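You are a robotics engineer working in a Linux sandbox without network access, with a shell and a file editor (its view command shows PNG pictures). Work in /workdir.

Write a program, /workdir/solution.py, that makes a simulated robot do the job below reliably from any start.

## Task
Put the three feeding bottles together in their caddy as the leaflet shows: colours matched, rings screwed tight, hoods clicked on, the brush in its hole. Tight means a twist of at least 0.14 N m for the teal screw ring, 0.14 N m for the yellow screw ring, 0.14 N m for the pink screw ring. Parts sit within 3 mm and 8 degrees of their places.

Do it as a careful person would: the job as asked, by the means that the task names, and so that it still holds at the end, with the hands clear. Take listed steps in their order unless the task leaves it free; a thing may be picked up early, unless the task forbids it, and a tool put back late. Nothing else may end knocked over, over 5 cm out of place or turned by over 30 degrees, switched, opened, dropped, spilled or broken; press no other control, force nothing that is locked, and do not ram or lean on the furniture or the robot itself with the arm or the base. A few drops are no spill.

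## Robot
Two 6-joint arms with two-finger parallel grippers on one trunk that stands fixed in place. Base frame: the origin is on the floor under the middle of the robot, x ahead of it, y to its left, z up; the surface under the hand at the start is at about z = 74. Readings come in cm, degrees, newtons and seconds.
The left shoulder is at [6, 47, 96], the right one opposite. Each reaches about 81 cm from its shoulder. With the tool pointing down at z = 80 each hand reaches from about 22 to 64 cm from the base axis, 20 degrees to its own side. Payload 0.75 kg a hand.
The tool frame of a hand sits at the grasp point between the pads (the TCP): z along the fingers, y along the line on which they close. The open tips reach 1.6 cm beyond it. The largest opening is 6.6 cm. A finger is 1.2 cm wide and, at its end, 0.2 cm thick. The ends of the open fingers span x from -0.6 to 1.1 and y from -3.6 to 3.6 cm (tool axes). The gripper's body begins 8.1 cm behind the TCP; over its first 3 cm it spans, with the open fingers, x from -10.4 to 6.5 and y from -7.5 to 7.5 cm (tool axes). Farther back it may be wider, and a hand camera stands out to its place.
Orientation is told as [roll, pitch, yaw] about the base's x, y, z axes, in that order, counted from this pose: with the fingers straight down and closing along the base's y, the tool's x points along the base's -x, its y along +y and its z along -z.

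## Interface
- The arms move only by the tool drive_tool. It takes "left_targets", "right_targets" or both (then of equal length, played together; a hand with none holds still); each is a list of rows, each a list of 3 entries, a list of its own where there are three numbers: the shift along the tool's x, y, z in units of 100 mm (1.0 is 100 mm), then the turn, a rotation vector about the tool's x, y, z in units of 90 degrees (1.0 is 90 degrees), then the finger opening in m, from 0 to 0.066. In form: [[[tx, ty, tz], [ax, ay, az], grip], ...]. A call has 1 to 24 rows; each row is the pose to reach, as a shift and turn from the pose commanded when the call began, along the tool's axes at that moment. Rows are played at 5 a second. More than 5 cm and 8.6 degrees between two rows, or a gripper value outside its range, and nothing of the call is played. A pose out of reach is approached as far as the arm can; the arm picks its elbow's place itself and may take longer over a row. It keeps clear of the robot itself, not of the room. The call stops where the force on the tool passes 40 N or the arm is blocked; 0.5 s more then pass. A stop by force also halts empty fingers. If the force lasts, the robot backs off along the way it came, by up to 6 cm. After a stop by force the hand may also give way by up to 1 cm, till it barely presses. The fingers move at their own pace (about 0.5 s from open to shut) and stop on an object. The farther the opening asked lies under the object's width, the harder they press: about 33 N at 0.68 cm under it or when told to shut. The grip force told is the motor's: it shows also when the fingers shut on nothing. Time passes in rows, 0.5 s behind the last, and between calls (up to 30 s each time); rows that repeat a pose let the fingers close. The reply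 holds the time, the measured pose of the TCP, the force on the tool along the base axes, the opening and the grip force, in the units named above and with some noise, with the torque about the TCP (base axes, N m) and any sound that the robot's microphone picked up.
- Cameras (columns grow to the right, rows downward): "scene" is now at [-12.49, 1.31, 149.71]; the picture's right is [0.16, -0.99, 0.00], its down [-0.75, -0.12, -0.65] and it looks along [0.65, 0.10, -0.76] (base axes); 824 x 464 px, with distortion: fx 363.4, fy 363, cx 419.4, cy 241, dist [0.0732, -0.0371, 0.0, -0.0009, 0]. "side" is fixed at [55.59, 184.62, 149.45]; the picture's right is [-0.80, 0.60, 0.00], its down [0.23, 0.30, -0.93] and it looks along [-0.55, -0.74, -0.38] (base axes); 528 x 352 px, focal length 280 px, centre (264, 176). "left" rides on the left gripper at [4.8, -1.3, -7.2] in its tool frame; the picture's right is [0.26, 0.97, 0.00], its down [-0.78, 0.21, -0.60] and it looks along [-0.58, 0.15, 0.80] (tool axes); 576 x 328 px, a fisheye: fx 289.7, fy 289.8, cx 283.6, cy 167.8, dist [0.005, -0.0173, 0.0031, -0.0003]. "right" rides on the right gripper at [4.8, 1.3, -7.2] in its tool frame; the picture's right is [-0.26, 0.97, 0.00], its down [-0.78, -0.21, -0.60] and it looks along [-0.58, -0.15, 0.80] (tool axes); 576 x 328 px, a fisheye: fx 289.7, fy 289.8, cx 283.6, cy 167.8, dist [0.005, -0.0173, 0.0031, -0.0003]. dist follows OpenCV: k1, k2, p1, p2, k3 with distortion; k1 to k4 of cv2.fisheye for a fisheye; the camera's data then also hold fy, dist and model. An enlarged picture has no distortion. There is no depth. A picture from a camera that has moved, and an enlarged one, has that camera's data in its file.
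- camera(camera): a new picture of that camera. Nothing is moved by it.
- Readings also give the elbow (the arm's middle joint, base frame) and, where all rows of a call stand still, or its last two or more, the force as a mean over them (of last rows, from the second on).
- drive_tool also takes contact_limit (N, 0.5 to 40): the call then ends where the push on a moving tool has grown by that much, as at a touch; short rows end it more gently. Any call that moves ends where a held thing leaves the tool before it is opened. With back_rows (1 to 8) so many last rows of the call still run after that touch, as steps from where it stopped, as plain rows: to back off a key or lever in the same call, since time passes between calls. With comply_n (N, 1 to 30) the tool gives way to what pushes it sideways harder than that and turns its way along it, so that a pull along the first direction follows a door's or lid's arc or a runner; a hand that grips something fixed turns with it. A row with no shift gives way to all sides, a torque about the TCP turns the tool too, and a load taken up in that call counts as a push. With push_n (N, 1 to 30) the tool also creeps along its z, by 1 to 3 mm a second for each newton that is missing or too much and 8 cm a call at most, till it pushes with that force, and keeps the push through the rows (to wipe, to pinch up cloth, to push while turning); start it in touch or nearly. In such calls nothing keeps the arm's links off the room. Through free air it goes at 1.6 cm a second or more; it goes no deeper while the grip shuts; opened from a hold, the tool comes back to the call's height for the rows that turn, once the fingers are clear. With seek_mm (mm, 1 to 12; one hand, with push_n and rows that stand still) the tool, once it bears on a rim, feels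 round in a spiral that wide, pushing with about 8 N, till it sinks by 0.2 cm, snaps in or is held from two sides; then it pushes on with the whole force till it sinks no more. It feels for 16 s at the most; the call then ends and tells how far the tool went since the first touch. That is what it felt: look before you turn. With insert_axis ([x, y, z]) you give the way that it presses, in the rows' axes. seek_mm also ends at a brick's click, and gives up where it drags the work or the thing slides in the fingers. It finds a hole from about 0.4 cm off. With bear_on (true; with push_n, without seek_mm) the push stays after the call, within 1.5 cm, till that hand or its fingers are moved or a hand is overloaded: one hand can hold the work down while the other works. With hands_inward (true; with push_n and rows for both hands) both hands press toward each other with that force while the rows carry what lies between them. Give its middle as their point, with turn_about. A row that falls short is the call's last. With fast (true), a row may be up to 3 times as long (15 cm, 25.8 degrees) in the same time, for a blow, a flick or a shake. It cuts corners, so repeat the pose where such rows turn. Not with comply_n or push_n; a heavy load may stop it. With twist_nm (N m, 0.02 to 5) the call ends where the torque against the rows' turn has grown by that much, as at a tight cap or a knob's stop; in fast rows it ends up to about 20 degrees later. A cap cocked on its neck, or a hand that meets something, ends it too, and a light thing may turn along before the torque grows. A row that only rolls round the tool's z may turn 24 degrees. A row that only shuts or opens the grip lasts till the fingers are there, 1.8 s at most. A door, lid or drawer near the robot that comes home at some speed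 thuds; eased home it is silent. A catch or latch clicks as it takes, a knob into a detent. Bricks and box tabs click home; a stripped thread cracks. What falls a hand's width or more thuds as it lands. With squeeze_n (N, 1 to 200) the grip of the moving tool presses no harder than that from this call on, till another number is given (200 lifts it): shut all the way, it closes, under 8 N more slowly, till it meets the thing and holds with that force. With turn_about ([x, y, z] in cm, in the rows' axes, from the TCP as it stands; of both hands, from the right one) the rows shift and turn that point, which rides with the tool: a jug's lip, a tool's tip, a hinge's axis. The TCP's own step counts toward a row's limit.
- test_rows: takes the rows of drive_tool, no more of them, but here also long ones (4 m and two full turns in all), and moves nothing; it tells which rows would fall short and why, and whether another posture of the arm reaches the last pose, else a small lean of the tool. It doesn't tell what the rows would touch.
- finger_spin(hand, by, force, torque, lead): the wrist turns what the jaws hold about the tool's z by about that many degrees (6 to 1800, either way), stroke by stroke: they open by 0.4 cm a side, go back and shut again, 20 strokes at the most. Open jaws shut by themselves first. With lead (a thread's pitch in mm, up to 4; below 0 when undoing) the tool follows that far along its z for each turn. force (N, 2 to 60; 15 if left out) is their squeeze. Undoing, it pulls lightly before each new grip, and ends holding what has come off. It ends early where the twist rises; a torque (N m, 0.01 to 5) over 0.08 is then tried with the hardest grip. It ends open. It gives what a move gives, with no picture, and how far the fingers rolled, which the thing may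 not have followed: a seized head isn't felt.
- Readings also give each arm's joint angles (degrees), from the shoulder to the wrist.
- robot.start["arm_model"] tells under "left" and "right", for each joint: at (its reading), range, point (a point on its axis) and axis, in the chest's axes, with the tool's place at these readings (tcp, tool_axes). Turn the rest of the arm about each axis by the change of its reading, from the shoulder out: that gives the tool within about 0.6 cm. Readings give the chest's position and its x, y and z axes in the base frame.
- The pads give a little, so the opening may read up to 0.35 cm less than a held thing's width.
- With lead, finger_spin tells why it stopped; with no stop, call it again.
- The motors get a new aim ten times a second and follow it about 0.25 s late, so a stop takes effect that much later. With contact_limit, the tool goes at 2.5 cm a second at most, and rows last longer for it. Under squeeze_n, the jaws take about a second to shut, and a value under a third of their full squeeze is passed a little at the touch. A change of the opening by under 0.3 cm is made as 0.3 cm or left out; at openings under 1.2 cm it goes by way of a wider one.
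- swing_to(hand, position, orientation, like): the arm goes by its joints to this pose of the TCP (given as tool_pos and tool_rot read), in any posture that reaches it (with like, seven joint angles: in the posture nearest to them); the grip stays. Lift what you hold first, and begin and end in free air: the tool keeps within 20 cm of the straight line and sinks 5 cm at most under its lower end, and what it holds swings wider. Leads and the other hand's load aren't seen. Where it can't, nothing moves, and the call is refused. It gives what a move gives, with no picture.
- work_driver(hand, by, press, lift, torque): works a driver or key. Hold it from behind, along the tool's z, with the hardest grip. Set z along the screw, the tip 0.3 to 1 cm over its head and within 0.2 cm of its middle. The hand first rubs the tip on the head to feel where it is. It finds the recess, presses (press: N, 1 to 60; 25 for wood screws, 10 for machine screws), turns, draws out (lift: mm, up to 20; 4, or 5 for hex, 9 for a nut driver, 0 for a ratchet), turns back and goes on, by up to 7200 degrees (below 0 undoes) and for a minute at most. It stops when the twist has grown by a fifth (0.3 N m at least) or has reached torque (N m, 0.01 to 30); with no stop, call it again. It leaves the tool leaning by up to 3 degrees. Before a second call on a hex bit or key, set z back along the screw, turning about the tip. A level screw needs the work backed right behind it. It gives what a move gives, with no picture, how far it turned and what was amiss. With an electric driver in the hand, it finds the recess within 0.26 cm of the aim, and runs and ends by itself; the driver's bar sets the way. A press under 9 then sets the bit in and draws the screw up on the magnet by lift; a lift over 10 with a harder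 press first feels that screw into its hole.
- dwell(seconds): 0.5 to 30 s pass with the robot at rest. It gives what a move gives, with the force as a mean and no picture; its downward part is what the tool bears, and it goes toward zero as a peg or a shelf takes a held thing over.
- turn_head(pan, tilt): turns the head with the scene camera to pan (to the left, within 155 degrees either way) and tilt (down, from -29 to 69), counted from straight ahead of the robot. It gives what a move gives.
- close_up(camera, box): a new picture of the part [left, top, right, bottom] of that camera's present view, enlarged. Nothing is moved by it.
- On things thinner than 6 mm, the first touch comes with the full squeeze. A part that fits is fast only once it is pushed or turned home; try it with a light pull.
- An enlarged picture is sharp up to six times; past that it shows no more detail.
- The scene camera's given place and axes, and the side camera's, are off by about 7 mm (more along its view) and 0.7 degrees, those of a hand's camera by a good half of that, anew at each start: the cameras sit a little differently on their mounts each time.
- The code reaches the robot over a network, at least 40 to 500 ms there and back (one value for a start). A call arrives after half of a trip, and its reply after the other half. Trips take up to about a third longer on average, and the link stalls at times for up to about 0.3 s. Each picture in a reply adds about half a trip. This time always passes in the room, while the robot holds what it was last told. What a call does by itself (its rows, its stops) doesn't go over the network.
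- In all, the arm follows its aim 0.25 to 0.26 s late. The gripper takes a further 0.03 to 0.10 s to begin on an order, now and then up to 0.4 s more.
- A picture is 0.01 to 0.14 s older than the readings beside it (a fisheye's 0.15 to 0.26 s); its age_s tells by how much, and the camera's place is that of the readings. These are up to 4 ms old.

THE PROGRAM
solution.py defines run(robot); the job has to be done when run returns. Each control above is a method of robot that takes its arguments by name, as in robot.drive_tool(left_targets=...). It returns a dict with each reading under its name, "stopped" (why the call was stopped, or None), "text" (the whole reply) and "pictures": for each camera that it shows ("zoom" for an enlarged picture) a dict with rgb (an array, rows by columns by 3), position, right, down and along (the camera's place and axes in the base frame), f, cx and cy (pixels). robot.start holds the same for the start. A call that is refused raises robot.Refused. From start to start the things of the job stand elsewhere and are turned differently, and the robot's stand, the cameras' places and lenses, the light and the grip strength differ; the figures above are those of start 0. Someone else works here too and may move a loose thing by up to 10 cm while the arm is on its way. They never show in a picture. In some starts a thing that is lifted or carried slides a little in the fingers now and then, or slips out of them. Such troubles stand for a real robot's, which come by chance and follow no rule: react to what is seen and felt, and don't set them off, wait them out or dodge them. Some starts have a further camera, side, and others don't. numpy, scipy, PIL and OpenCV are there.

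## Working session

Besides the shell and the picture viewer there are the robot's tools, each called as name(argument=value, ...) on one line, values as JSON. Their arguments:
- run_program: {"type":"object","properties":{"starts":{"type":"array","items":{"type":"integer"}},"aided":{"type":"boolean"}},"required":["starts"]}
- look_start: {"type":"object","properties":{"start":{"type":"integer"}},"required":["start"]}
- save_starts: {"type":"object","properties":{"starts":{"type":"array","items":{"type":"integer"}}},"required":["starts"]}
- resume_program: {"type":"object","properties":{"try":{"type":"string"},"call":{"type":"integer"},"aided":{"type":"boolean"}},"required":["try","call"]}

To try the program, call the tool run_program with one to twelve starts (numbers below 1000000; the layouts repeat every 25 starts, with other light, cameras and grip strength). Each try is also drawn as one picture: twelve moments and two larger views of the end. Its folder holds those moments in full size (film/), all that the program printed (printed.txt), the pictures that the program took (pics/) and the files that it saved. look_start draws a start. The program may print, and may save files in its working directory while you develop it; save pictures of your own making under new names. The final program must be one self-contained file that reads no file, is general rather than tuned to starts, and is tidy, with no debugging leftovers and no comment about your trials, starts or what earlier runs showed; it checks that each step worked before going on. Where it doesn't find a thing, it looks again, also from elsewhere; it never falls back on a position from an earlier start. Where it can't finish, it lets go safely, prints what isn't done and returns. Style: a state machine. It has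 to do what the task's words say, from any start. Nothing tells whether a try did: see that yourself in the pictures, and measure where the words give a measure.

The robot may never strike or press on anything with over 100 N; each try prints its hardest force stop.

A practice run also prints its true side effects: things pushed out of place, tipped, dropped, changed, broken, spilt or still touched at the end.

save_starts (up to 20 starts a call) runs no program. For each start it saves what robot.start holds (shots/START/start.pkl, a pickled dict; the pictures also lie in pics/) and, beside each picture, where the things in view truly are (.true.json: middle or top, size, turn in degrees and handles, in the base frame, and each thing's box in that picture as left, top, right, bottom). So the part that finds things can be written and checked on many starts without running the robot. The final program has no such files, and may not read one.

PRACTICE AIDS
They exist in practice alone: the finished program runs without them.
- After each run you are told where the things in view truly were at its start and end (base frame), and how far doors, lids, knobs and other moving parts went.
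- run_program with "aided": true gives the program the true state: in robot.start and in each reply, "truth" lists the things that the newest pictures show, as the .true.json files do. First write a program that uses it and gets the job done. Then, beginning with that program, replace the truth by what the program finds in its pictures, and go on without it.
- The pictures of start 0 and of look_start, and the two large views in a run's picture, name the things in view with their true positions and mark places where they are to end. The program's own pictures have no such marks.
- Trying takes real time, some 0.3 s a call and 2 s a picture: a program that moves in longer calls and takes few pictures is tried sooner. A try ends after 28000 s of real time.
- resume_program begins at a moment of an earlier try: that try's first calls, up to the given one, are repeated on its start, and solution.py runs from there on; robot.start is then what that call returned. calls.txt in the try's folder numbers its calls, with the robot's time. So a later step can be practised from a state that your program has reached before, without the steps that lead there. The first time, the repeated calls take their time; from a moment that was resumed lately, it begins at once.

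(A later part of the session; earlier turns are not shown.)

View /workdir/tmp/a.png

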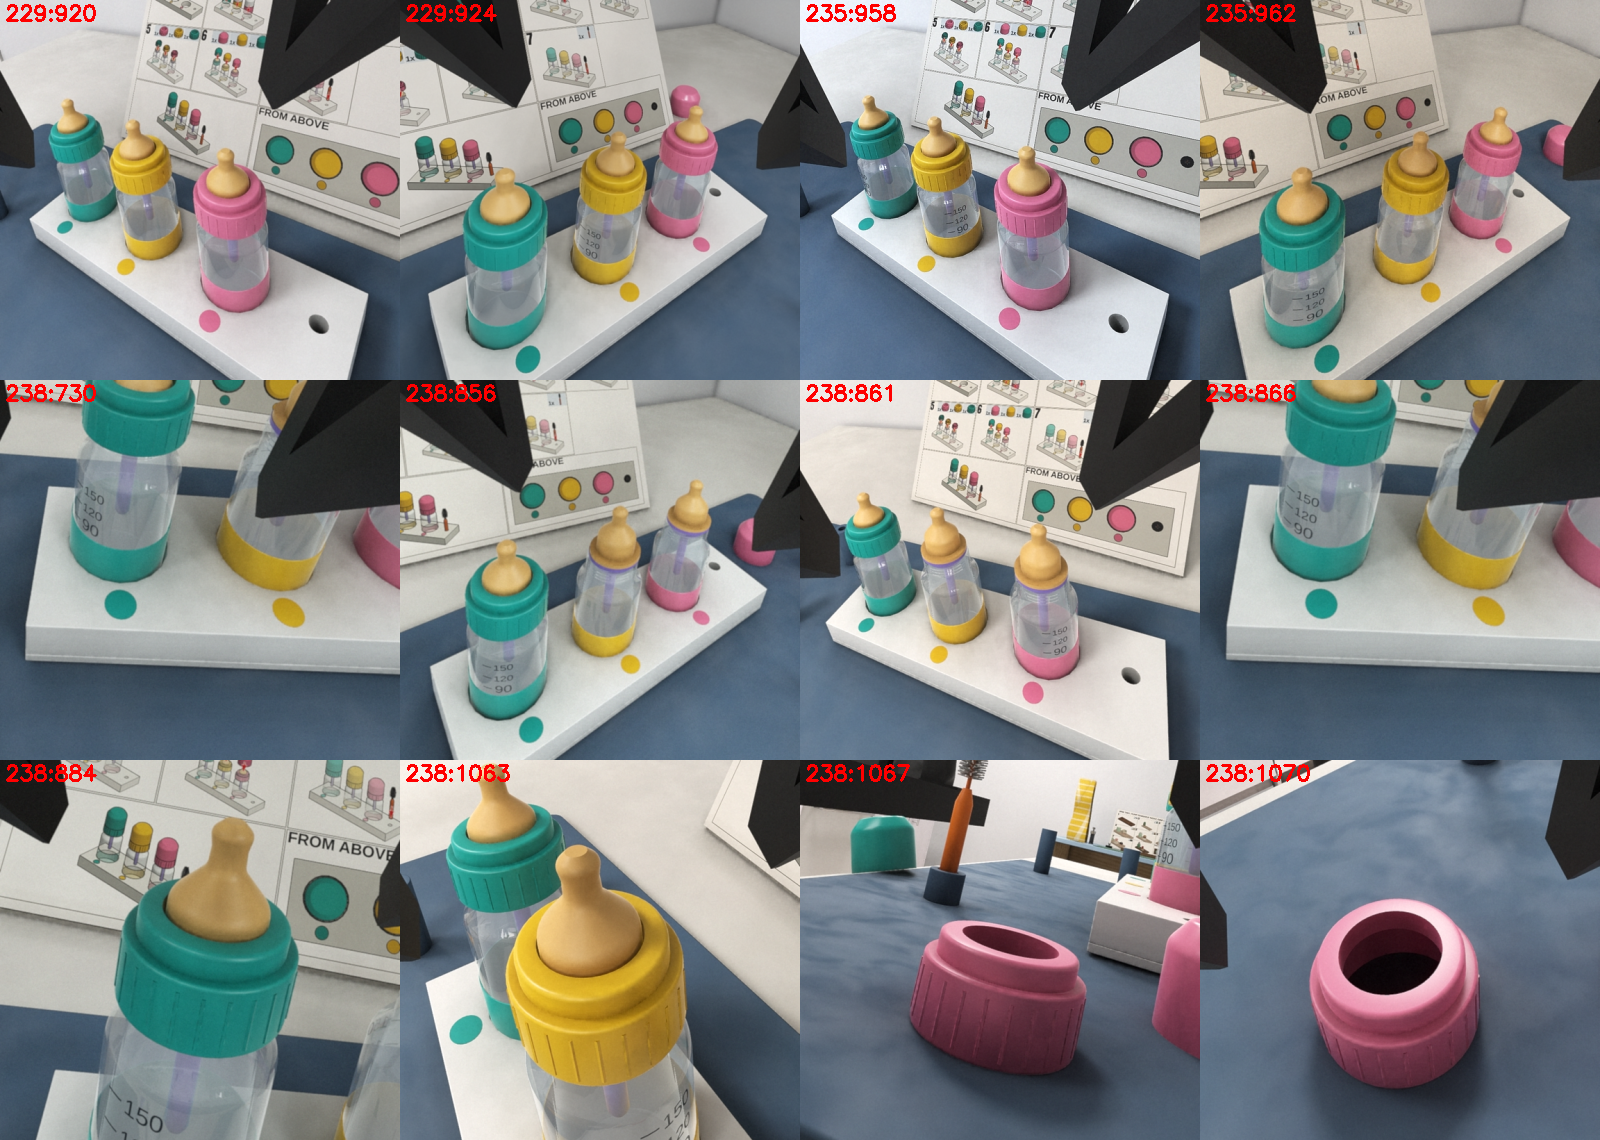

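```bash
cd /workdir; wc solution.py; sed -n 1,480p solution.py
```

```text
  2233  14195 114011 solution.py
"""Puts three feeding bottles together in their caddy, and the brush into its hole.

The arms are first calibrated on the caddy. The parts are found by their colours and outlines in the pictures of
the hand cameras, and fitted in the leaflet's order: bottles, vents, teats, rings, hoods, brush. Job, at the end of
this file, is the state machine.
"""
import collections
import contextlib
import copy
import functools
import itertools
import math

import cv2
import numpy as np
from scipy.ndimage import map_coordinates
from scipy.spatial.transform import Rotation

# Lengths are in cm and angles in degrees. A pose is a 4 x 4 matrix in the base frame.
UP = np.array([0.0, 0.0, 1.0])
TOOL_DOWN = np.diag([-1.0, 1.0, -1.0])
HANDS = ("left", "right")


# ---------------------------------------------------------------- geometry

def unit(v):
    v = np.asarray(v, float)
    return v / np.maximum(np.linalg.norm(v, axis=-1, keepdims=True), 1e-12)


def norm(v):
    return np.linalg.norm(v, axis=-1)


def angle(a, b):
    return np.degrees(np.arccos(np.clip(np.sum(unit(a) * unit(b), -1), -1, 1)))


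def turn(vector):
    """Rotation matrix of a rotation vector."""
    return Rotation.from_rotvec(vector, degrees=True).as_matrix()


def turn_of(matrix):
    return Rotation.from_matrix(matrix).as_rotvec(degrees=True)


def about(axis, degrees):
    """Rotation matrices about coordinate axis 0, 1 or 2."""
    a = np.radians(degrees)
    i, j = (axis + 1) % 3, (axis + 2) % 3
    m = np.zeros(np.shape(a) + (3, 3))
    m[..., axis, axis] = 1
    m[..., i, i] = m[..., j, j] = np.cos(a)
    m[..., j, i] = np.sin(a)
    m[..., i, j] = -np.sin(a)
    return m


def aligning(a, b):
    """The least rotation that takes direction a to direction b."""
    axis = np.cross(a, b)
    if norm(axis) < 1e-9:
        axis = frame_on(a)[:, 0]
    return turn(unit(axis) * angle(a, b))


def frame_on(z):
    """Some rotation matrix whose third column is z."""
    z = unit(z)
    x = unit(np.cross([0, 1, 0] if abs(z[1]) < 0.9 else [1, 0, 0], z))
    return np.c_[x, np.cross(z, x), z]


def pose(rotation=np.eye(3), position=(0, 0, 0)):
    rotation, position = np.asarray(rotation, float), np.asarray(position, float)
    m = np.zeros(np.broadcast_shapes(rotation.shape[:-2], position.shape[:-1]) + (4, 4))
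    m[..., :3, :3], m[..., :3, 3], m[..., 3, 3] = rotation, position, 1
    return m


def inverse(m):
    back = np.swapaxes(m[..., :3, :3], -1, -2)
    return pose(back, -(back @ m[..., :3, 3:])[..., 0])


def apply(m, points):
    """Points (n x 3) moved by one pose or by a stack of poses."""
    return points @ np.swapaxes(m[..., :3, :3], -1, -2) + m[..., None, :3, 3]


def shifted(m, shift):
    out = m.copy()
    out[..., :3, 3] += shift
    return out


def backed(m, distance):
    """The tool pose drawn back along its own fingers."""
    return shifted(m, -distance * m[..., :3, 2])


def nudged(m, step):
    """The pose shifted by step[:3] and turned about its origin by step[3:]."""
    return pose(turn(step[3:]) @ m[:3, :3], m[:3, 3] + step[:3])


def between(a, b, shares):
    shares = np.asarray(shares, float)[:, None]
    spin = turn_of(b[:3, :3] @ a[:3, :3].T)
    return pose(turn(shares * spin) @ a[:3, :3], a[:3, 3] + shares * (b[:3, 3] - a[:3, 3]))


def gap_between(a, b):
    """Distance and angle between two poses."""
    return norm(a[:3, 3] - b[:3, 3]), norm(turn_of(a[:3, :3].T @ b[:3, :3]))


def pointing(azimuth, tilt, roll=0.0):
    """Tool axes with the fingers tilted from straight down toward an azimuth."""
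    return about(2, azimuth) @ about(1, -np.asarray(tilt)) @ TOOL_DOWN @ about(2, roll)


def gauss_newton(residuals, x, rounds, step=1e-3):
    """Least squares by numeric derivatives; gives the solution and its information matrix."""
    x = np.array(x, float)
    for _ in range(rounds):
        r = residuals(x)
        jac = np.array([residuals(x + step * e) - r for e in np.eye(len(x))]).T / step
        info = jac.T @ jac
        x -= np.linalg.solve(info + 1e-9 * np.eye(len(x)), jac.T @ r)
    return x, info


# ---------------------------------------------------------------- the arms

JOINTS = [0, 1, 3, 4, 5, 6]
FULL_OPENING = 6.6
# Calibration of an arm: joint offsets, shift and tilt of its foot, shift and turn of its camera.
CALIBRATION_SPREAD = np.array([1, 1, 1, 2.5, 2.5, 3] + [0.2] * 3 + [0.35] * 2 + [0.35] * 3 + [0.35] * 3)
JOINT_STIFFNESS = np.array([1.4, 4.6, 3.9, 0.95, 0.95, 0.17])  # N m a degree


class Setback(Exception):
    """A step did not work; the state machine decides how to go on."""


class Arm:
    """One arm: its kinematics, its calibration and its moves, all in true poses."""

    def __init__(self, robot, name):
        self.robot, self.name = robot, name
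        model = robot.start["arm_model"][name]
        point = np.array(model["point"])
        at = np.array(model["at"])[JOINTS]
        chest = np.round(robot.start["chest position"], 1)
        self.side = np.sign(point[1, 1])
        self.mirror = np.array([-self.side, 1, 1, -self.side, 1, -self.side])
        self.limits = np.array(model["range"])[JOINTS]
        self.shoulder = point[1] + chest
        self.upper = norm(point[3] - point[1])
        self.fore = norm(point[5] - point[3])
        self.hand = norm(model["tcp"] - point[5])
        out, _, up = (point[3] - point[1]) @ about(2, at[0] * self.mirror[0])
        self.bend = math.degrees(math.atan2(out, up)) - at[1]
        tool = self.forward(at)
        self.mount = inverse(tool) @ picture_pose(robot.start["pictures"][name])
        self.calibration = np.zeros(len(CALIBRATION_SPREAD))
        self.white = np.ones(3)
        self.opening = FULL_OPENING
        self.lead = np.zeros(6)
        self.aim = None
        self.heard = ""
        self.note(robot.start)

    # -- kinematics of the readings

    def links(self, q):
        """Elbow, wrist and tool axes for joint angles."""
        a = np.asarray(q, float) * self.mirror
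        waist = about(2, a[..., 0])
        elbow = self.shoulder + self.upper * (waist @ about(1, a[..., 1] + self.bend))[..., 2]
        forearm = waist @ about(1, a[..., 1] + a[..., 2])
        axes = forearm @ about(2, a[..., 3]) @ about(1, a[..., 4]) @ about(2, a[..., 5])
        return elbow, elbow + self.fore * forearm[..., 2], axes

    def forward(self, q):
        _, wrist, axes = self.links(q)
        return pose(axes, wrist + self.hand * axes[..., 2])

    def backward(self, tool):
        """Joint angles with the elbow up, and the reach that the wrist has to spare."""
        w = tool[..., :3, 3] - self.hand * tool[..., :3, 2] - self.shoulder
        far = norm(w)
        inner = np.arccos(np.clip((self.upper ** 2 + far ** 2 - self.fore ** 2)
                                  / (2 * self.upper * far), -1, 1))
        outer = np.arccos(np.clip((far ** 2 - self.upper ** 2 - self.fore ** 2)
                                  / (2 * self.upper * self.fore), -1, 1))
        waist = np.degrees(np.arctan2(w[..., 1], w[..., 0]))
        lean = np.degrees(np.arctan2(norm(w[..., :2]), w[..., 2]) - inner) - self.bend
        elbow = np.degrees(outer) + self.bend
        m = np.swapaxes(about(2, waist) @ about(1, lean + elbow), -1, -2) @ tool[..., :3, :3]
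        wrist = np.degrees([np.arctan2(m[..., 1, 2], m[..., 0, 2]),
                            np.arccos(np.clip(m[..., 2, 2], -1, 1)),
                            np.arctan2(m[..., 2, 1], -m[..., 2, 0])])
        return np.stack([waist, lean, elbow, *wrist], -1) * self.mirror, self.upper + self.fore - far

    # -- kinematics of the true poses

    def tool_at(self, q, calibration=None):
        c = self.calibration if calibration is None else calibration
        return self.foot(c) @ self.forward(q + c[:6])

    def foot(self, c):
        tilt = about(0, c[9]) @ about(1, c[10])
        return pose(tilt, self.shoulder + c[6:9] - tilt @ self.shoulder)

    def camera_mount(self, calibration=None):
        c = self.calibration if calibration is None else calibration
        return nudged(self.mount, c[11:])

    def joints_for(self, tool):
        q, spare = self.backward(inverse(self.foot(self.calibration)) @ tool)
        return q - self.calibration[:6], spare

    def ease(self, tool):
        """Reach to spare at a pose; below zero where a joint is near its stop or the wrist is straight."""
        q, spare = self.joints_for(tool)
        room = (np.minimum(q - self.limits[:, 0], self.limits[:, 1] - q) - [5, 1, 24, 50, 5, 6]).min(-1)
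        return np.minimum(spare - 0.6, np.minimum(room, q[..., 4] - 12) / 3)

    @property
    def tool(self):
        return self.tool_at(self.q)

    # -- readings

    def note(self, reply):
        """Take in a reply; the finer position reading sharpens the rounded joint angles."""
        q = np.array(reply[self.name + "_joint angles"], float)[JOINTS]
        places = self.forward(q + np.r_[np.zeros((1, 6)), 0.01 * np.eye(6)])[:, :3, 3]
        slope = (places[1:] - places[0]).T / 0.01
        miss = reply[self.name + "_tool_pos"] - places[0]
        self.q = q + slope.T @ np.linalg.solve(slope @ slope.T + 0.02 * np.eye(3), miss)
        self.gap = reply[self.name + "_finger_gap"]
        self.reply = reply
        self.heard += str(reply.get("heard", ""))

    # -- moves

    def slack(self, q):
        """How far each joint sags behind its aim, and half the width of its friction band."""
        elbow, wrist, axes = self.links(q)
        load = (0.075 * norm((elbow - self.shoulder)[:2]) + 0.125 * norm((wrist - self.shoulder)[:2])
                + 0.7 * norm(axes[:2, 2]))
        return (np.array([0, 0.16 * load - 0.05, 0.55, 0, 0.05, 0]),
                np.array([0.15, 0.105 * load, 0.38, 0.15, 0.15, 0.18]))

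    def wind_up(self, q, press):
        """How far the aims must lie beyond the joints for the tool to press straight down with a force."""
        heights = self.forward(q + np.r_[np.zeros((1, 6)), 0.01 * np.eye(6)])[:, 2, 3] / 100
        return -press * (heights[1:] - heights[0]) / math.radians(0.01) / JOINT_STIFFNESS

    def spaced(self, aims):
        """The aims, with more put in where a step is too long for one row."""
        tools, spaced = self.forward(np.vstack([self.aim, aims])), []
        for last, aim, a, b in zip([self.aim, *aims], aims, tools, tools[1:]):
            length, spin = gap_between(a, b)
            spaced += list(np.linspace(last, aim, int(max(length / 4.8, spin / 8.4)) + 2)[1:])
        return spaced

    def send(self, aims, **options):
        """Drive through joint aims; gives the reason if the robot stopped on the way."""
        aims = self.spaced(aims)
        for first in range(0, len(aims), 24):
            chunk = np.asarray(aims[first:first + 24])
            steps = inverse(self.forward(self.aim)) @ self.forward(chunk)
            rows = [[(s[:3, 3] / 10).tolist(), (turn_of(s[:3, :3]) / 90).tolist(), self.opening / 100]
                    for s in steps]
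            reply = self.robot.drive_tool(**{self.name + "_targets": rows}, **options)
            self.note(reply)
            self.aim = chunk[-1]
            stopped = reply["stopped"] or ("out of reach" in reply["text"] and "out of reach")
            if stopped:
                self.aim, self.lead = self.q, np.zeros(6)
                with contextlib.suppress(self.robot.Refused):
                    self.swing(self.tool)
                return stopped
        return None

    def follow(self, path, press=0.0, **options):
        """Drive along joint angles, leading each joint by its sag and friction, and pressing down by so many N."""
        aims, last = [], self.q
        for q, force in zip(path, np.broadcast_to(press, len(path))):
            sag, band = self.slack(q)
            moving = abs(q - last) > 0.03
            self.lead = np.where(moving, np.sign(q - last), self.lead)
            last = np.where(moving, q, last)
            aims.append(q - sag + self.lead * band + self.wind_up(q, force))
        return self.send(aims, **options)

    def joint_path(self, start, goal, pace=1.0):
        """Joint angles from start to goal, spaced as rows, with a gentle start and end."""
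        tools = self.forward(np.linspace(start, goal, 9))
        length, spin = np.max([gap_between(a, b) for a, b in zip(tools, tools[1:])], 0) * 8
        count = int(max(length / 3.0, spin / 5.5) / pace) + 1
        shares = np.r_[0.4, np.arange(1, count + 1) - 0.1, count + 0.45, count + 0.7] / (count + 0.7)
        return start + shares[:, None] * (goal - start)

    def line(self, goal, pace=1.0, start=None):
        """Joint angles along a straight line of the tool, pace cm a row."""
        start = self.tool if start is None else start
        length, spin = gap_between(start, goal)
        count = int(max(length / pace, spin / min(4 * pace, 5))) + 1
        return self.joints_for(between(start, goal, np.arange(1, count + 1) / count))[0]

    def settle(self, goal, within, tries):
        """Correct a few times, till the tool stands at the goal."""
        for _ in range(tries):
            tool = self.tool
            miss = goal[:3, 3] - tool[:3, 3]
            skew = gap_between(tool, goal)[1]
            if norm(miss[:2]) < within and abs(miss[2]) < max(within, 0.15) and skew < 1.0:
                break
            want = self.joints_for(goal if skew > 0.7 else pose(tool[:3, :3], goal[:3, 3]))[0]
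            sag, band = self.slack(want)
            way, lead = np.sign(want - self.q), self.aim + sag - self.q
            moving = abs(want - self.q) > np.array([0.025, 0.05, 0.05, 0.1, 0.1, 0.1])
            self.lead = np.where(moving, way, self.lead)
            aim = want - sag + way * np.clip(way * lead, 0.9 * band, 2.0 * band + 0.3)
            self.send([np.where(moving, aim, self.aim)])

    def swing(self, goal):
        """Go to a pose by the robot's own joint move, which also tells the aim afresh."""
        q = self.joints_for(goal)[0]
        aim = q - self.slack(q)[0]
        tool = self.forward(aim)
        angles = Rotation.from_matrix(tool[:3, :3] @ TOOL_DOWN).as_euler("xyz", degrees=True)
        self.note(self.robot.swing_to(hand=self.name, position=tool[:3, 3].tolist(),
                                      orientation=angles.tolist(), like=np.insert(aim, 2, 0).tolist()))
        self.aim, self.lead = aim, np.zeros(6)

    def grip(self, opening, **options):
        """Set the fingers and wait for them."""
        self.opening = opening
        self.send([self.aim] * 4, **options)
        return self.gap


# ---------------------------------------------------------------- pictures

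def picture_pose(picture):
    u, _, v = np.linalg.svd(np.c_[picture["right"], picture["down"], picture["along"]])
    return pose(u @ v, picture["position"])


def lens_pixels(lens, points):
    """Pixels of points in a camera's own axes."""
    x, y, z = np.moveaxis(points, -1, 0)
    if "dist" in lens:
        r = np.maximum(np.hypot(x, y), 1e-9)
        theta = np.arctan2(r, z)
        scale = theta * np.polyval([*lens["dist"][3::-1], 1], np.minimum(theta, 1.4) ** 2) / r
    else:
        scale = 1 / np.maximum(z, 0.3)
    return np.stack([lens["cx"] + lens["f"] * scale * x, lens["cy"] + lens["f"] * scale * y], -1)


# The corners of the finger on the +y side, in tool axes, with the jaws shut.
FINGER = np.array([[x, y, z] for z, xs, ys in ((1.6, (-0.5, 0.85), (0, 0.25)), (-2.5, (-2.3, 2.2), (0.3, 2.2)),
                                              (-4.6, (-3.0, 2.6), (0.5, 2.7))) for x in xs for y in ys])
HUES = {"teal": 170, "pink": 338, "yellow": 46, "tan": 34, "orange": 18, "purple": 258}


def finger_section(z):
    """The back, inner, front and outer face of a finger at a level of the tool."""
    levels = FINGER.reshape(3, 4, 3)[::-1]
    return [np.interp(z, levels[:, 0, 2], levels[:, corner, axis]) for corner in (0, 3) for axis in (0, 1)]


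def in_picture(arm, tool, gap, points):
    """Which points the hand's camera shows from a tool pose, clear of the fingers."""
    whole, mount, own = arm.robot.start["pictures"][arm.name], arm.camera_mount(), apply(inverse(tool), points)
    pixels = lens_pixels(whole, apply(inverse(mount), own))
    x, y, z = np.moveaxis(np.linspace(mount[:3, 3], own, 25), -1, 0)
    back, inner, front, outer = finger_section(z)
    aside = abs(y) - gap / 2
    covered = (z < 1.75) & (x > back - 0.15) & (x < front + 0.15) & (aside > inner - 0.05) & (aside < outer + 0.15)
    return np.all((pixels > 3) & (pixels < np.array(whole["rgb"].shape[1::-1]) - 3), -1) & ~covered.any(0)


class View:
    """An enlarged, undistorted picture from a hand camera."""

    def __init__(self, arm, picture):
        self.arm, self.rgb = arm, picture["rgb"]
        self.lens = {key: picture[key] for key in ("f", "cx", "cy")}
        self.q = arm.backward(picture_pose(picture) @ inverse(arm.mount))[0]
        self.gap = arm.gap
        self.outlines, self.tints = {}, {}
        self.update()

    def hsv(self):
        balanced = (self.rgb / (255 * self.arm.white)).astype(np.float32)
        return cv2.split(cv2.cvtColor(cv2.GaussianBlur(balanced, (0, 0), 0.8), cv2.COLOR_RGB2HSV))

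    def blind(self):
        """Where the hand's own fingers hide the view."""
        mask = np.zeros(self.rgb.shape[:2], np.uint8)
        for side in (1, -1):
            corners = (FINGER[:, None] + ball([0, self.gap / 2, 0], 0.2)).reshape(-1, 3) * [1, side, 1]
            pixels = np.clip(self.pixels(apply(self.tool, corners)), -3e4, 3e4)
            cv2.fillConvexPoly(mask, cv2.convexHull(pixels.astype(np.int32)), 1)
        return mask > 0

    def readable(self):
        """Where there is light enough to tell a colour."""
        return ~self.blind & (self.hsv[2] > 0.13)

    def masks(self):
        """Where each colour shows."""
        hue, saturation, _ = self.hsv

        def within(low, high, least):
            return (hue > low) & (hue < high) & (saturation > least) & self.readable

        def cleaned(mask):
            return cv2.morphologyEx(mask.astype(np.uint8), cv2.MORPH_OPEN, np.ones((3, 3))) > 0

        warm, golden = within(27, 62, 0.3), hue + 35 * saturation > 63
        orange = cleaned(within(8, 29, 0.5) & (hue < 9 + 28 * saturation))
        tan = cleaned(warm & ~golden & ~orange)
        return {"teal": cleaned(within(150, 192, 0.3)), "pink": cleaned(within(315, 358, 0.24)),
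                "yellow": cleaned(warm & ~tan & ~orange & (saturation > 0.38)), "tan": tan, "orange": orange,
                "purple": cleaned(within(232, 285, 0.18))}

    def sharp(self):
        """Where the colour changes abruptly, away from the fingers."""
        smooth = cv2.GaussianBlur(self.rgb.astype(np.float32), (0, 0), 1.2)
        change = norm(np.concatenate([cv2.Sobel(smooth, -1, 1, 0), cv2.Sobel(smooth, -1, 0, 1)], -1)) / 8
        near_fingers = cv2.dilate(self.blind.astype(np.uint8), np.ones((5, 5))) > 0
        return (change > 1.5 + 0.015 * norm(smooth)) & ~near_fingers

    def smooth(self):
        return cv2.GaussianBlur(np.sqrt(self.rgb.astype(np.float32) / 255), (0, 0), 1.0)

    def tint(self, paint):
        """How strongly each pixel shows a colour."""
        if paint not in self.tints:
            hue, saturation, value = self.hsv
            likeness = np.clip(2 - abs((hue - HUES[paint] + 180) % 360 - 180) / 16, 0, 1)
            self.tints[paint] = saturation * likeness * np.clip(value / 0.08 - 0.4, 0, 1)
        return self.tints[paint]

    def outline(self, mask):
        """The places between the pixels where the patches of a mask end at a sharp edge."""
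        if id(mask) not in self.outlines:
            whole = filled(mask)
            across = np.argwhere((whole[:, 1:] != whole[:, :-1]) & self.sharp[:, 1:]) + [0, 0.5]
            down = np.argwhere((whole[1:] != whole[:-1]) & self.sharp[1:]) + [0.5, 0]
            self.outlines[id(mask)] = mask, np.vstack([across, down])[:, ::-1]
        return self.outlines[id(mask)][1]

    def update(self):
        """Take the camera's pose from the arm's present calibration."""
        self.tool = self.arm.tool_at(self.q)
        self.camera = self.tool @ self.arm.camera_mount()
        self.eye = self.camera[:3, 3]

    def pixels(self, points, camera=None):
        camera = self.camera if camera is None else camera
        return lens_pixels(self.lens, (points - camera[:3, 3]) @ camera[:3, :3])
```

```bash
cd /workdir; sed -n 481,920p solution.py
```

```text
    def rays(self, pixels):
        flat = (np.asarray(pixels, float) - [self.lens["cx"], self.lens["cy"]]) / self.lens["f"]
        return unit(np.concatenate([flat, np.ones_like(flat[..., :1])], -1) @ self.camera[:3, :3].T)

    def on_level(self, pixels, height):
        rays = self.rays(pixels)
        return self.eye + rays * (height - self.eye[2]) / np.minimum(rays[..., 2:], -1e-3)

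    def inside(self, pixels, border=0):
        size = np.array(self.rgb.shape[1::-1])
        return np.all((pixels >= border) & (pixels <= size - 1 - border), -1)

    def shows(self, mask, pixels):
        """The mask at these pixels; false outside the picture."""
        at = np.clip(np.round(pixels), 0, np.array(mask.shape[::-1]) - 1).astype(int)
        return mask[at[..., 1], at[..., 0]] & self.inside(pixels)

    @staticmethod
    def sample(image, pixels):
        """An image's values at a table of places between its pixels."""
        return cv2.remap(image, pixels.astype(np.float32), None, cv2.INTER_LINEAR, borderMode=cv2.BORDER_REPLICATE)


def photograph(arm, points, margin=6):
    """A picture of the part of the hand camera's view that holds the points."""
    whole = arm.robot.start["pictures"][arm.name]
    camera = arm.tool @ arm.camera_mount()
    pixels = lens_pixels(whole, (points - camera[:3, 3]) @ camera[:3, :3])
    size = np.array(whole["rgb"].shape[1::-1])
    low = np.clip(pixels.min(0) - margin, 0, size - 50)
    high = np.clip(pixels.max(0) + margin, low + 50, size)
    reply = arm.robot.close_up(camera=arm.name, box=[int(v) for v in (*low, *high)])
    return View(arm, reply["pictures"]["zoom"])


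def looking_at(arm, target, distance, azimuth, tilt, roll=0.0):
    """The tool pose that shows a target just beyond the finger tips, at that distance."""
    axes = pointing(azimuth, tilt, roll)
    sight = unit([-0.27, 0.07 * arm.side, 1])
    return pose(axes, target - axes @ (arm.mount[:3, 3] + distance * sight))


def filled(mask):
    """The mask with its holes closed."""
    outlines, _ = cv2.findContours(mask.astype(np.uint8), cv2.RETR_EXTERNAL, cv2.CHAIN_APPROX_SIMPLE)
    return cv2.drawContours(np.zeros(mask.shape, np.uint8), outlines, -1, 1, -1) > 0


def ball(centre, radius):
    return np.asarray(centre) + radius * unit([p for p in itertools.product((-1, 0, 1), repeat=3) if any(p)])


# ---------------------------------------------------------------- the caddy

# In the caddy's axes: origin on its top at the middle hole, x away from the dots, y along the row.
HOLE_PITCH, HOLE_RADIUS = 8.5, 2.757
DOT_X, DOT_RADIUS = -3.983, 0.79
BRUSH_HOLE_Y, BRUSH_HOLE_RADIUS = -15.1, 0.652
CADDY_LOW, CADDY_HIGH = np.array([-5.31, -17.51, -3.0]), np.array([4.12, 12.9, 0.0])
DOTS = np.array([[DOT_X, i * HOLE_PITCH, 0] for i in (1, 0, -1)])
CADDY_CORNERS = np.array([[x, y, 0] for x, y in ((CADDY_LOW[0], CADDY_LOW[1]), (CADDY_LOW[0], CADDY_HIGH[1]),
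                                                 (CADDY_HIGH[0], CADDY_HIGH[1]), (CADDY_HIGH[0], CADDY_LOW[1]))])
COLOURS = ("teal", "yellow", "pink")


def caddy_outline():
    """Points on the edges of the caddy's white top, and their directions into the white."""
    points, inward = [], []
    circles = [([0, dot[1], 0], HOLE_RADIUS, 32) for dot in DOTS] + [(dot, DOT_RADIUS, 20) for dot in DOTS]
    for centre, radius, count in circles + [([0, BRUSH_HOLE_Y, 0], BRUSH_HOLE_RADIUS, 16)]:
        out = about(2, np.arange(count) * 360 / count)[:, :, 0]
        points.append(centre + radius * out)
        inward.append(out)
    for a, b in zip(CADDY_CORNERS, np.roll(CADDY_CORNERS, -1, 0)):
        shares = np.linspace(0.03, 0.97, int(2 * norm(b - a)))[:, None]
        points.append(a + shares * (b - a))
        inward.append(np.tile(unit(np.cross(b - a, UP)), (len(shares), 1)))
    return np.vstack(points), np.vstack(inward)


CADDY_EDGES, CADDY_INWARD = caddy_outline()


def coloured_dots(view):
    """Round coloured patches on white, as (colour, pixel, area)."""
    hue, saturation, _ = view.hsv
    found = []
    for colour, middle in zip(COLOURS, (172, 47, 338)):
        mask = (abs((hue - middle + 180) % 360 - 180) < 22) & (saturation > 0.27)
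        count, labels, stats, centres = cv2.connectedComponentsWithStats(mask.astype(np.uint8))
        for i in range(1, count):
            if 30 < stats[i, 4] < 5000:
                patch = (labels == i).astype(np.uint8)
                rim = cv2.dilate(patch, np.ones((9, 9))) > cv2.dilate(patch, np.ones((5, 5)))
                if np.median(saturation[rim]) < 0.24:
                    found.append((colour, centres[i], stats[i, 4]))
    return found


def row_of_dots(view, height, radius, pitch):
    """Three evenly spaced dots of the three colours: the row's pose, its colours from the left, its places."""
    dots = []
    for colour, pixel, area in coloured_dots(view):
        place = view.on_level(pixel, height)
        across, down = view.on_level(pixel + np.eye(2), height) - place
        if 0.5 < area * norm(np.cross(across, down)) / (math.pi * radius ** 2) < 2.2:
            dots.append((colour, place))
    best, least = None, 0.29 * pitch
    for row in itertools.permutations(dots, 3):
        a, b, c = (place for _, place in row)
        if len({colour for colour, _ in row}) == 3 and a[1] > c[1]:
            error = abs(norm(a - c) / 2 - pitch) + 1.5 * norm(a + c - 2 * b)
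            if error < least:
                along = unit(a - c)
                axes = np.c_[np.cross(along, UP), along, UP]
                best, least = (pose(axes, b), [colour for colour, _ in row], np.array([a, b, c])), error
    return best


def camera_by_caddy(view, camera, shown=True, least=130, spread=np.inf):
    """Refine a camera pose, given in the caddy's axes, on those of the caddy's edges that are shown.

    Gives the pose and the information on it, or None where fewer than the least number of points fit."""
    white = view.rgb.min(2).astype(np.float32)
    for width in (14, 8, 4, 2):
        at = view.pixels(CADDY_EDGES, camera)
        along = unit(view.pixels(CADDY_EDGES + 0.01 * np.cross(CADDY_INWARD, UP), camera) - at)
        normal = along[:, ::-1] * [1, -1]
        normal *= np.sign(np.sum((view.pixels(CADDY_EDGES + 0.01 * CADDY_INWARD, camera) - at) * normal, 1))[:, None]
        offsets = np.arange(-width - 2, width + 2.1, 0.5)
        lines = at[:, None] + offsets[:, None] * normal[:, None]
        shade = sum(view.sample(white, lines + k * along[:, None]) for k in (-1, 0, 1)) / 3
        seen = view.inside(lines).all(1) & shown
        if seen.sum() < 0.7 * least:
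            return None
        level = np.median(shade[seen, -1])
        slope = shade[:, 3:-2] - shade[:, :-5]
        rise = slope * (shade[:, 5:] > 0.88 * level)
        seen &= rise.max(1) > 0.04 * level
        edge = at + (offsets[0] + 0.75 + 0.5 * peak_of(slope, rise.argmax(1)))[:, None] * normal
        if seen.sum() < 0.7 * least:
            return None

        def misses(step):
            return np.sum((view.pixels(CADDY_EDGES[seen], nudged(camera, step)) - edge[seen]) * normal[seen], 1)

        step = np.zeros(6)
        for _ in range(3):
            weight = 1 / np.hypot(misses(step) / (0.2 * width), 1)
            step, info = gauss_newton(lambda s: np.r_[weight * misses(s), s / spread], step, 1)
        miss = abs(misses(step))
        camera = nudged(camera, step)
    return (camera, info) if np.median(miss) < 0.35 and (miss < 0.6).sum() > least else None


def peak_of(rows, index):
    """The place of each row's peak near its index, between the samples."""
    index = np.clip(index, 1, rows.shape[1] - 2)
    a, b, c = (rows[np.arange(len(rows)), index + k] for k in (-1, 0, 1))
    return index + np.clip(0.5 * (a - c) / np.minimum(a - 2 * b + c, -1e-6), -1, 1)


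def sight_caddy(view, top):
    """Find the caddy in a picture: the camera's pose in the caddy's axes, its information, the colours."""
    rough = row_of_dots(view, top, DOT_RADIUS, HOLE_PITCH)
    if rough is None:
        return None
    row, colours, places = rough
    camera, pixels = shifted(inverse(row) @ view.camera, DOTS[1]), view.pixels(places)
    step, _ = gauss_newton(lambda s: np.r_[(view.pixels(DOTS, nudged(camera, s)) - pixels).ravel(),
                                           s[:3] / 3, s[3:] / 3], np.zeros(6), 4)
    fit = camera_by_caddy(view, nudged(camera, step))
    return fit and (*fit, colours)


def white_of(view, camera):
    """The camera's colour cast, from the caddy's white top."""
    pixels = view.pixels(CADDY_EDGES + 0.3 * CADDY_INWARD, camera)
    colours = view.sample(view.rgb.astype(np.float32), pixels[None, view.shows(~view.blind, pixels)])[0]
    return np.median(colours / np.maximum(colours[:, 1:2], 1), 0)


Sighting = collections.namedtuple("Sighting", "arm q camera info")


def calibrate(arms, sightings, caddy):
    """Fit the arms' calibrations to sightings of the caddy; gives the caddy's pose."""
    size = len(CALIBRATION_SPREAD)
    model_noise = np.diag([0.035] * 3 + [0.05] * 3) ** 2
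    weights = [np.linalg.cholesky(np.linalg.inv(0.3 * np.linalg.inv(s.info) + model_noise)).T for s in sightings]
    spread = np.r_[20, 20, 0.4, 10, np.tile(CALIBRATION_SPREAD, len(arms))]

    def placed(x):
        return nudged(caddy, np.r_[x[:3], 0, 0, x[3]])

    def misses(x):
        out = []
        for i, arm in enumerate(arms):
            own = [k for k, s in enumerate(sightings) if s.arm is arm]
            if own:
                c = x[4 + i * size:4 + (i + 1) * size]
                told = (inverse(placed(x)) @ arm.tool_at(np.array([sightings[k].q for k in own]), c)
                        @ arm.camera_mount(c))
                seen = np.array([sightings[k].camera for k in own])
                steps = np.c_[told[:, :3, 3] - seen[:, :3, 3],
                              turn_of(told[:, :3, :3] @ np.swapaxes(seen[:, :3, :3], 1, 2))]
                out += [weights[k] @ step for k, step in zip(own, steps)]
        return np.array(out)

    x = np.r_[np.zeros(4), np.concatenate([arm.calibration for arm in arms])]
    trust = np.ones((len(sightings), 1))
    for _ in range(5):
        x, _ = gauss_newton(lambda v: np.r_[(trust * misses(v)).ravel(), v / spread], x, 1)
        trust = 1 / np.hypot(norm(misses(x)) / 4, 1)[:, None]
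    for i, arm in enumerate(arms):
        arm.calibration = x[4 + i * size:4 + (i + 1) * size]
    return placed(x)


# ---------------------------------------------------------------- the parts

class Shape:
    """A solid of revolution about z, given by its outline of (radius, height) points."""

    STEP, FLOOR = 0.05, -8.0

    def __init__(self, outline):
        self.outline = a = np.array(outline, float)
        self.width = a[:, 0].max()
        self.centre = np.array([0, 0, (a[:, 1].min() + a[:, 1].max()) / 2])
        self.radius = norm(a - self.centre[1:]).max()
        grid = np.stack(np.meshgrid(np.arange(0, 11, self.STEP), np.arange(self.FLOOR, 20, self.STEP)), -1)
        least, inside = np.full(grid.shape[:2], np.inf), np.zeros(grid.shape[:2], bool)
        for p, q in zip(a, np.roll(a, -1, 0)):
            if p[0] > 0 or q[0] > 0:
                share = np.clip((grid - p) @ (q - p) / ((q - p) @ (q - p)), 0, 1)
                least = np.minimum(least, norm(grid - p - share[..., None] * (q - p)))
            if p[1] != q[1]:
                share = (grid[..., 1] + 1e-6 - p[1]) / (q[1] - p[1])
                inside ^= (share >= 0) & (share < 1) & (grid[..., 0] < p[0] + share * (q[0] - p[0]))
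        self.table = np.where(inside, -least, least).astype(np.float32)

    def distance(self, points):
        """Signed distance of points in the shape's own axes."""
        at = [(points[..., 2] - self.FLOOR) / self.STEP, np.hypot(points[..., 0], points[..., 1]) / self.STEP]
        return map_coordinates(self.table, at, order=1, mode="nearest", prefilter=False)

    def graze(self, eyes, rays, step=0.16):
        """How near each ray passes (below zero: through it), where, and the normal there; in own axes."""
        eyes = np.broadcast_to(eyes, rays.shape)
        depth = np.sum((self.centre - eyes) * rays, -1)
        rows = np.arange(len(rays))
        for offsets in (np.arange(-self.radius, self.radius + step, step), np.linspace(-step, step, 9)):
            depths = depth[:, None] + offsets
            d = self.distance(eyes[:, None] + depths[..., None] * rays[:, None])
            depth = depths[rows, d.argmin(1)]
        touch = eyes + depth[:, None] * rays
        across = unit(np.cross(rays, [0.31, 0.52, 0.79]))
        normal = sum(way * (self.distance(touch + 0.03 * way) - self.distance(touch - 0.03 * way))[:, None] / 0.06
                     for way in (across, np.cross(rays, across)))
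        return d.min(1), touch, normal

    def skin(self, spacing):
        """Points spread over the surface."""
        points = []
        for p, q in zip(self.outline, self.outline[1:]):
            for r, z in np.linspace(p, q, int(norm(q - p) / spacing) + 1, endpoint=False):
                count = int(2 * math.pi * r / spacing) + 1
                points.append(about(2, np.arange(count) * 360 / count)[:, :, 0] * r + [0, 0, z])
        return np.vstack(points)


class Sleeve:
    """The coloured cup round a bottle's foot. Only its outside shows; the clear wall bleaches the rest."""

    width, low, high = 2.725, 0.05, 4.62
    centre = np.array([0, 0, (low + high) / 2])
    radius = math.hypot(width, (high - low) / 2)

    def graze(self, eyes, rays, _step=None):
        """As Shape.graze, but solved exactly."""
        eyes = np.broadcast_to(eyes, rays.shape)
        level = np.maximum(norm(rays[:, :2]), 1e-3)
        nearest = eyes - rays * (np.sum(eyes[:, :2] * rays[:, :2], 1) / level ** 2)[:, None]
        aside = norm(nearest[:, :2])
        chord = rays * (np.sqrt(np.maximum(self.width ** 2 - aside ** 2, 0)) / level)[:, None]
        entry, leaving = nearest - chord, nearest + chord
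        by_bottom = (eyes[:, 2] < self.low) & (entry[:, 2] < self.centre[2])
        entry = np.where(by_bottom[:, None], leaving, entry)
        entry[by_bottom, 2] = np.minimum(entry[by_bottom, 2], self.centre[2] - 0.01)
        outward = unit(entry * [1, 1, 0])
        rim = unit(np.cross(rays, np.cross(UP, outward)))
        rim = rim * np.sign(rim[:, 2:] * (entry[:, 2:] - self.centre[2]))
        end = np.where(entry[:, 2] > self.centre[2], self.high, self.low)
        over = (entry[:, 2] - end) * rim[:, 2]
        at_rim = (over > aside - self.width)[:, None]
        return (np.maximum(over, aside - self.width),
                np.where(at_rim, self.width * outward + end[:, None] * UP, nearest),
                np.where(at_rim, rim, unit(nearest * [1, 1, 0])))


OUTLINES = {
    "bottle": [(0, 0), (2.5, 0), (2.7, 0.2), (2.7, 8.2), (2.1, 9.3), (2.1, 10.8), (1.7, 10.8), (1.7, 9.2),
               (2.4, 8.0), (2.4, 0.3), (0, 0.3)],
    "vent": [(0, 0), (0.3, 0), (0.4, 0.12), (0.4, 5.4), (1.45, 5.4), (1.65, 5.7), (1.65, 6.2), (2.0, 6.2),
             (2.0, 6.5), (1.06, 6.5), (1.06, 7.28), (0.9, 7.5), (0, 7.5)],
    "teat": [(0, 0), (2.02, 0), (2.02, 0.3), (1.5, 0.33), (1.515, 1.4), (1.43, 1.66), (0.66, 2.48), (0.55, 2.69),
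             (0.52, 3.17), (0.6, 3.57), (0.57, 3.75), (0.3, 4.02), (0, 4.02)],
    "ring": [(2.15, 0), (2.52, 0), (2.585, 0.08), (2.59, 1.88), (2.51, 2.02), (2.21, 2.02), (2.21, 2.62),
             (2.13, 2.71), (1.545, 2.72), (1.55, 2.3), (2.0, 2.3), (2.15, 1.9)],
    "hood": [(0, 0), (2.5, 0), (2.565, 0.04), (2.565, 2.96), (2.1, 3.86), (1.88, 4.13), (1.64, 4.24), (0, 4.24)],
    "brush": [(0, 0), (0.45, 0), (0.6, 0.2), (0.6, 6.6), (0.3, 7.5), (0.15, 8.2), (1.0, 8.3), (1.0, 10.2),
              (0.4, 11.8), (0, 11.8)],
}
BODIES = {kind: Shape(outline) for kind, outline in OUTLINES.items()}
SOLID_BOTTLE = Shape(OUTLINES["bottle"][:6] + [(0, 10.8)])
PAINTED = dict(BODIES, bottle=Sleeve(), brush=Shape(OUTLINES["brush"][:5] + [(0, 7.5)]))
OPAQUE = dict(PAINTED, ring=Shape([(0, 0)] + OUTLINES["ring"][1:8] + [(0, 2.72)]))
# A brush stands only in a hole, which hides its foot.
STANDING_BRUSH = Shape([(0, 2), (0.6, 2)] + OUTLINES["brush"][3:5] + [(0, 7.5)])
RING_MOUTH = OUTLINES["ring"][8]
TEAT_WIDTH, VENT_CAP = 2.96, 2.1
PAINTS = {"bottle": COLOURS, "vent": ["purple"] * 3, "teat": ["tan"] * 3, "ring": COLOURS, "hood": COLOURS,
          "brush": ["orange"]}
SKINS = {kind: shape.skin(0.6) for kind, shape in BODIES.items()}
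# The ways in which a part can rest on a level top: the angle of its axis from the vertical.
RESTS = {"bottle": (0, 90), "vent": (75, 0), "teat": (0, 113), "ring": (0, 180, 90), "hood": (0, 180, 90),
         "brush": (0, 88)}


def resting(kind, place, tilt, azimuth=0.0):
    """The pose of a part that rests with its middle over a place on a level top."""
    axes = about(2, azimuth) @ about(1, tilt)
    middle = axes @ BODIES[kind].centre
    return pose(axes, np.asarray(place) - [middle[0], middle[1], (SKINS[kind] @ axes[2]).min()])


def fit_shape(shape, start, eyes, rays, scales, spread=(3, 3, 3, 30, 30, 30)):
    """Move a shape till the rays graze it; spread tells how far it may lie from its start.

    All outlines may lie a pixel or so too far in or out. Gives the pose and the share of the rays that fit."""
    middle = pose(position=shape.centre)
    first = at = start @ middle
    stiffness = np.diag(np.r_[spread, 0.001] ** -2)
    for scale in scales:
        axes = at[:3, :3]
        own_eyes, own_rays = (eyes - at[:3, 3]) @ axes + shape.centre, rays @ axes
        miss, touch, normal = shape.graze(own_eyes, own_rays, max(0.12, min(scale, 0.3)))
        slope = np.c_[normal @ axes.T, np.radians(np.cross(touch - shape.centre, normal)) @ axes.T,
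                      norm(touch - own_eyes)]
        weight = 60 / len(rays) / scale ** 2 / (1 + (miss / scale) ** 2) ** 2
        drift = np.r_[at[:3, 3] - first[:3, 3], turn_of(axes @ first[:3, :3].T), 0]
        at = nudged(at, np.linalg.solve(slope.T @ (weight[:, None] * slope) + stiffness,
                                        slope.T @ (weight * miss) - stiffness @ drift)[:6])
    return at @ inverse(middle), np.mean(1 / (1 + (miss / scale) ** 2))


def edge_rays(views, masks, centre, radius, most):
    """Eyes and rays of the masks' outlines that pass near a point."""
    eyes, rays = [np.zeros((0, 3))], [np.zeros((0, 3))]
    for view, mask in zip(views, masks):
        found = view.rays(view.outline(mask))
        found = found[(norm(np.cross(centre - view.eye, found)) < radius) & (found @ (centre - view.eye) > 0)]
        rays.append(found[np.random.default_rng(0).permutation(len(found))[:most]])
        eyes.append(np.tile(view.eye, (len(rays[-1]), 1)))
    return np.vstack(eyes), np.vstack(rays)


def middle_of(kind, place):
    return apply(place, PAINTED[kind].centre[None])[0]


def passing(shape, place, eye, rays, within=0.7):
    """For each ray: how near it passes a placed shape, and at what depth."""
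    centre = apply(place, shape.centre[None])[0] - eye
    miss, depth = norm(np.cross(centre, rays)) - shape.radius, rays @ centre
    near = (miss < within) & (depth > 0)
    miss[~near] = np.maximum(miss[~near], within)
    if near.any():
        own_eye = (eye - place[:3, 3]) @ place[:3, :3]
        miss[near], touch, _ = shape.graze(own_eye, rays[near] @ place[:3, :3], 0.25)
        depth[near] = norm(touch - own_eye)
    return miss, depth


def refined(kind, place, views, masks, spread, scales=(0.4, 0.25, 0.15, 0.1, 0.07, 0.05, 0.05)):
    """A part's pose fitted to the outlines near it, and the share of them that fits."""
    shape = STANDING_BRUSH if kind == "brush" and place[2, 2] > 0.95 else PAINTED[kind]
    eyes, rays = edge_rays(views, masks, middle_of(kind, place), PAINTED[kind].radius + 0.3 + 2 * scales[0],
                           60 + 240 // len(views))
    return fit_shape(shape, place, eyes, rays, scales, spread) if len(rays) > 15 else (place, 0.0)


def contour(kind, eye):
    """Points on a part's edges as an eye sees them, their normals, and which are outermost; in own axes."""
    shape = OPAQUE[kind]
    steps = np.linspace(-1.15, 1.15, 56) * (shape.radius + 0.2)
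    spots = np.stack(np.meshgrid(steps, steps, [0]), -1).reshape(-1, 3)
    rays = unit(shape.centre + spots @ frame_on(shape.centre - eye).T - eye)
    miss, touch, normals = shape.graze(eye, rays, 0.25)
    near = (miss > 0.02) & (miss < 0.02 + steps[1] - steps[0])
    normals = unit(normals[near])
    points = eye + rays[near] * norm(touch[near] - eye)[:, None] - miss[near, None] * normals
    exact = abs(shape.graze(eye, unit(points - eye))[0]) < 0.015
    points, normals = points[exact], normals[exact]
    if kind == "ring" and eye[2] > RING_MOUTH[1] + 0.12 * norm(eye):
        out = about(2, np.arange(0, 360, 6))[:, :, 0]
        mouth = RING_MOUTH[0] * out + RING_MOUTH[1] * UP
        inward = unit(np.cross(mouth - eye, np.cross(UP, out)))
        inward *= -np.sign(np.sum(inward * out, 1))[:, None]
        points, normals = np.vstack([points, mouth]), np.vstack([normals, inward])
    return points, normals, np.arange(len(points)) < exact.sum()


def edges_near(view, paint, points, normals, outermost, scale):
    """For points on a contour: how far out the picture shows the edge of a colour, and how surely (0 to 1)."""
    at = view.pixels(points)
    out = 100 * (view.pixels(points + 0.01 * normals) - at)
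    width = max(scale * np.median(norm(out)), 1.5)
    offsets = np.arange(-int(2 * width) - 7, int(2 * width) + 8)
    lines = at[:, None] + offsets[:, None] * unit(out)[:, None]
    along = unit(out)[:, None, ::-1] * [1, -1]
    shades = [view.sample(view.smooth, lines + k * along) for k in (-3, -1.5, 0, 1.5, 3)]
    rise = norm(np.gradient(np.mean(shades, 0), axis=1))
    askew = norm(shades[3] + shades[4] - shades[0] - shades[1]) / 6
    sharp = rise - (np.roll(rise, 4, 1) + np.roll(rise, -4, 1)) / 2 - askew
    peaks = (rise >= np.roll(rise, 1, 1)) & (rise > np.roll(rise, -1, 1)) & (abs(offsets) <= offsets[-1] - 6)
    colour = view.sample(view.tint(paint), lines)
    inner, outer = [(np.roll(colour, 3 * way, 1) + np.roll(colour, 5 * way, 1)) / 2 for way in (1, -1)]
    merit = (peaks * np.clip(sharp / 0.012, 0, 1) * np.clip(inner / 0.2 - 0.3, 0, 1)
             * np.clip(2.2 - 2 * outermost[:, None] * outer / (inner + 0.01), 0.2, 1))
    best = np.argmax(merit * np.exp(-0.5 * (offsets / (1.5 * width)) ** 2), 1)
    return (offsets[0] + peak_of(rise, best)) / norm(out), merit[np.arange(len(at)), best]


def turned_over(kind, place):
    return place @ pose(about(0, 180), 2 * PAINTED[kind].centre)


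# ---------------------------------------------------------------- the scene
```

```bash
cd /workdir; grep -n "#" solution.py | cut -c1-170; grep -n -i "open(\|pickle\|truth\|start [0-9]\|trial\|earlier\|debug\|imwrite\|print(" solution.py | cut -c1-170; python3 -m pyflakes solution.py 2>&1 | head; cmp solution.py tmp/final_041.py && echo same
```

```text
19:# Lengths are in cm and angles in degrees. A pose is a 4 x 4 matrix in the base frame.
25:# ---------------------------------------------------------------- geometry
136:# ---------------------------------------------------------------- the arms
140:# Calibration of an arm: joint offsets, shift and tilt of its foot, shift and turn of its camera.
142:JOINT_STIFFNESS = np.array([1.4, 4.6, 3.9, 0.95, 0.95, 0.17])  # N m a degree
177:    # -- kinematics of the readings
209:    # -- kinematics of the true poses
237:    # -- readings
250:    # -- moves
351:# ---------------------------------------------------------------- pictures
370:# The corners of the finger on the +y side, in tool axes, with the jaws shut.
533:# ---------------------------------------------------------------- the caddy
535:# In the caddy's axes: origin on its top at the middle hole, x away from the dots, y along the row.
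700:# ---------------------------------------------------------------- the parts
799:# A brush stands only in a hole, which hides its foot.
806:# The ways in which a part can rest on a level top: the angle of its axis from the vertical.
920:# ---------------------------------------------------------------- the scene
922:# The caddy stands on a mat that carries three pegs and the brush's stand (in the caddy's first axes).
927:# The leaflet leans back; its axes start at the middle one of the three discs printed on it.
930:# The plate that carries the arms, with the margin that the robot keeps from it (in the base frame).
932:# Room that is kept out of until it has been seen.
935:# Swings and slides in the fingers from which a held part is looked for.
937:# Attitudes from which a part that leans on something is looked for.
1004:    # -- room
1059:    # -- measuring a part by its edges
1124:    # -- finding the parts
1303:# ---------------------------------------------------------------- planning
1362:# Where a part can be pinched to get it out of a tight corner: heights, width, range of slants, depth, cost.
1372:# Sets of further holds; each comes into question where all before it cost more than its bound.
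1379:# The tilts at which a part may be set down on its way; the second, for a part that is not upright now.
1526:    # -- paths and places to look from
1578:# ---------------------------------------------------------------- the job
1582:# For each kind of part: the height of its seat over the caddy's top; how far over the seat it is clear of
1583:# everything, first meets its guide, is aimed at last and may be left; the squeeze that it is held with.
1588:# Rounds of offsets (along the camera's view, across it) at which a part that does not go in is tried again.
1593:TIGHT, TWIST_MARGIN = 0.14, 0.07  # N m
1629:    # -- moving
1744:    # -- looking
1888:    # -- seats
1908:    # -- states
1218:        trial = Part(kind, paint)
1219:        trial.pose = place
1220:        close = sorted([view for view in views if view.inside(view.pixels(trial.middle[None]))[0]],
1221:                       key=lambda view: norm(trial.middle - view.eye))[:3]
1224:        masks = [self.unexplained(view, paint, [trial]) for view in close]
1225:        fits = sorted([refined(kind, pose(axes, trial.middle - axes @ PAINTED[kind].centre), close, masks,
1228:        fits = [self.tracked(trial, fit[0], close, (0.5, 0.5, 0.5, 10, 10, 10)) for fit in fits[:8] if fit[1] > 0.2]
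1229:        trial.pose, share = max(fits, key=lambda fit: fit[1], default=(place, 0))
1230:        masks = [self.unexplained(view, paint, [trial]) for view in views]
1231:        fit = share > 0.33 and self.judged(kind, trial.pose, views, masks, (0.02, 0.02, 0.02, 0.2, 0.2, 0.2))
2130:        print(f"The {ring} has twice borne a twist of {min(sorted(twists)[-2], TIGHT + TWIST_MARGIN):.2f} N m or more.")
2219:        print("Not done: " + ", ".join(left) if left else "The three bottles and the brush are in the caddy.")
2227:                print(f"Setback: {setback}")
python3.13: No module named pyflakes
same
```

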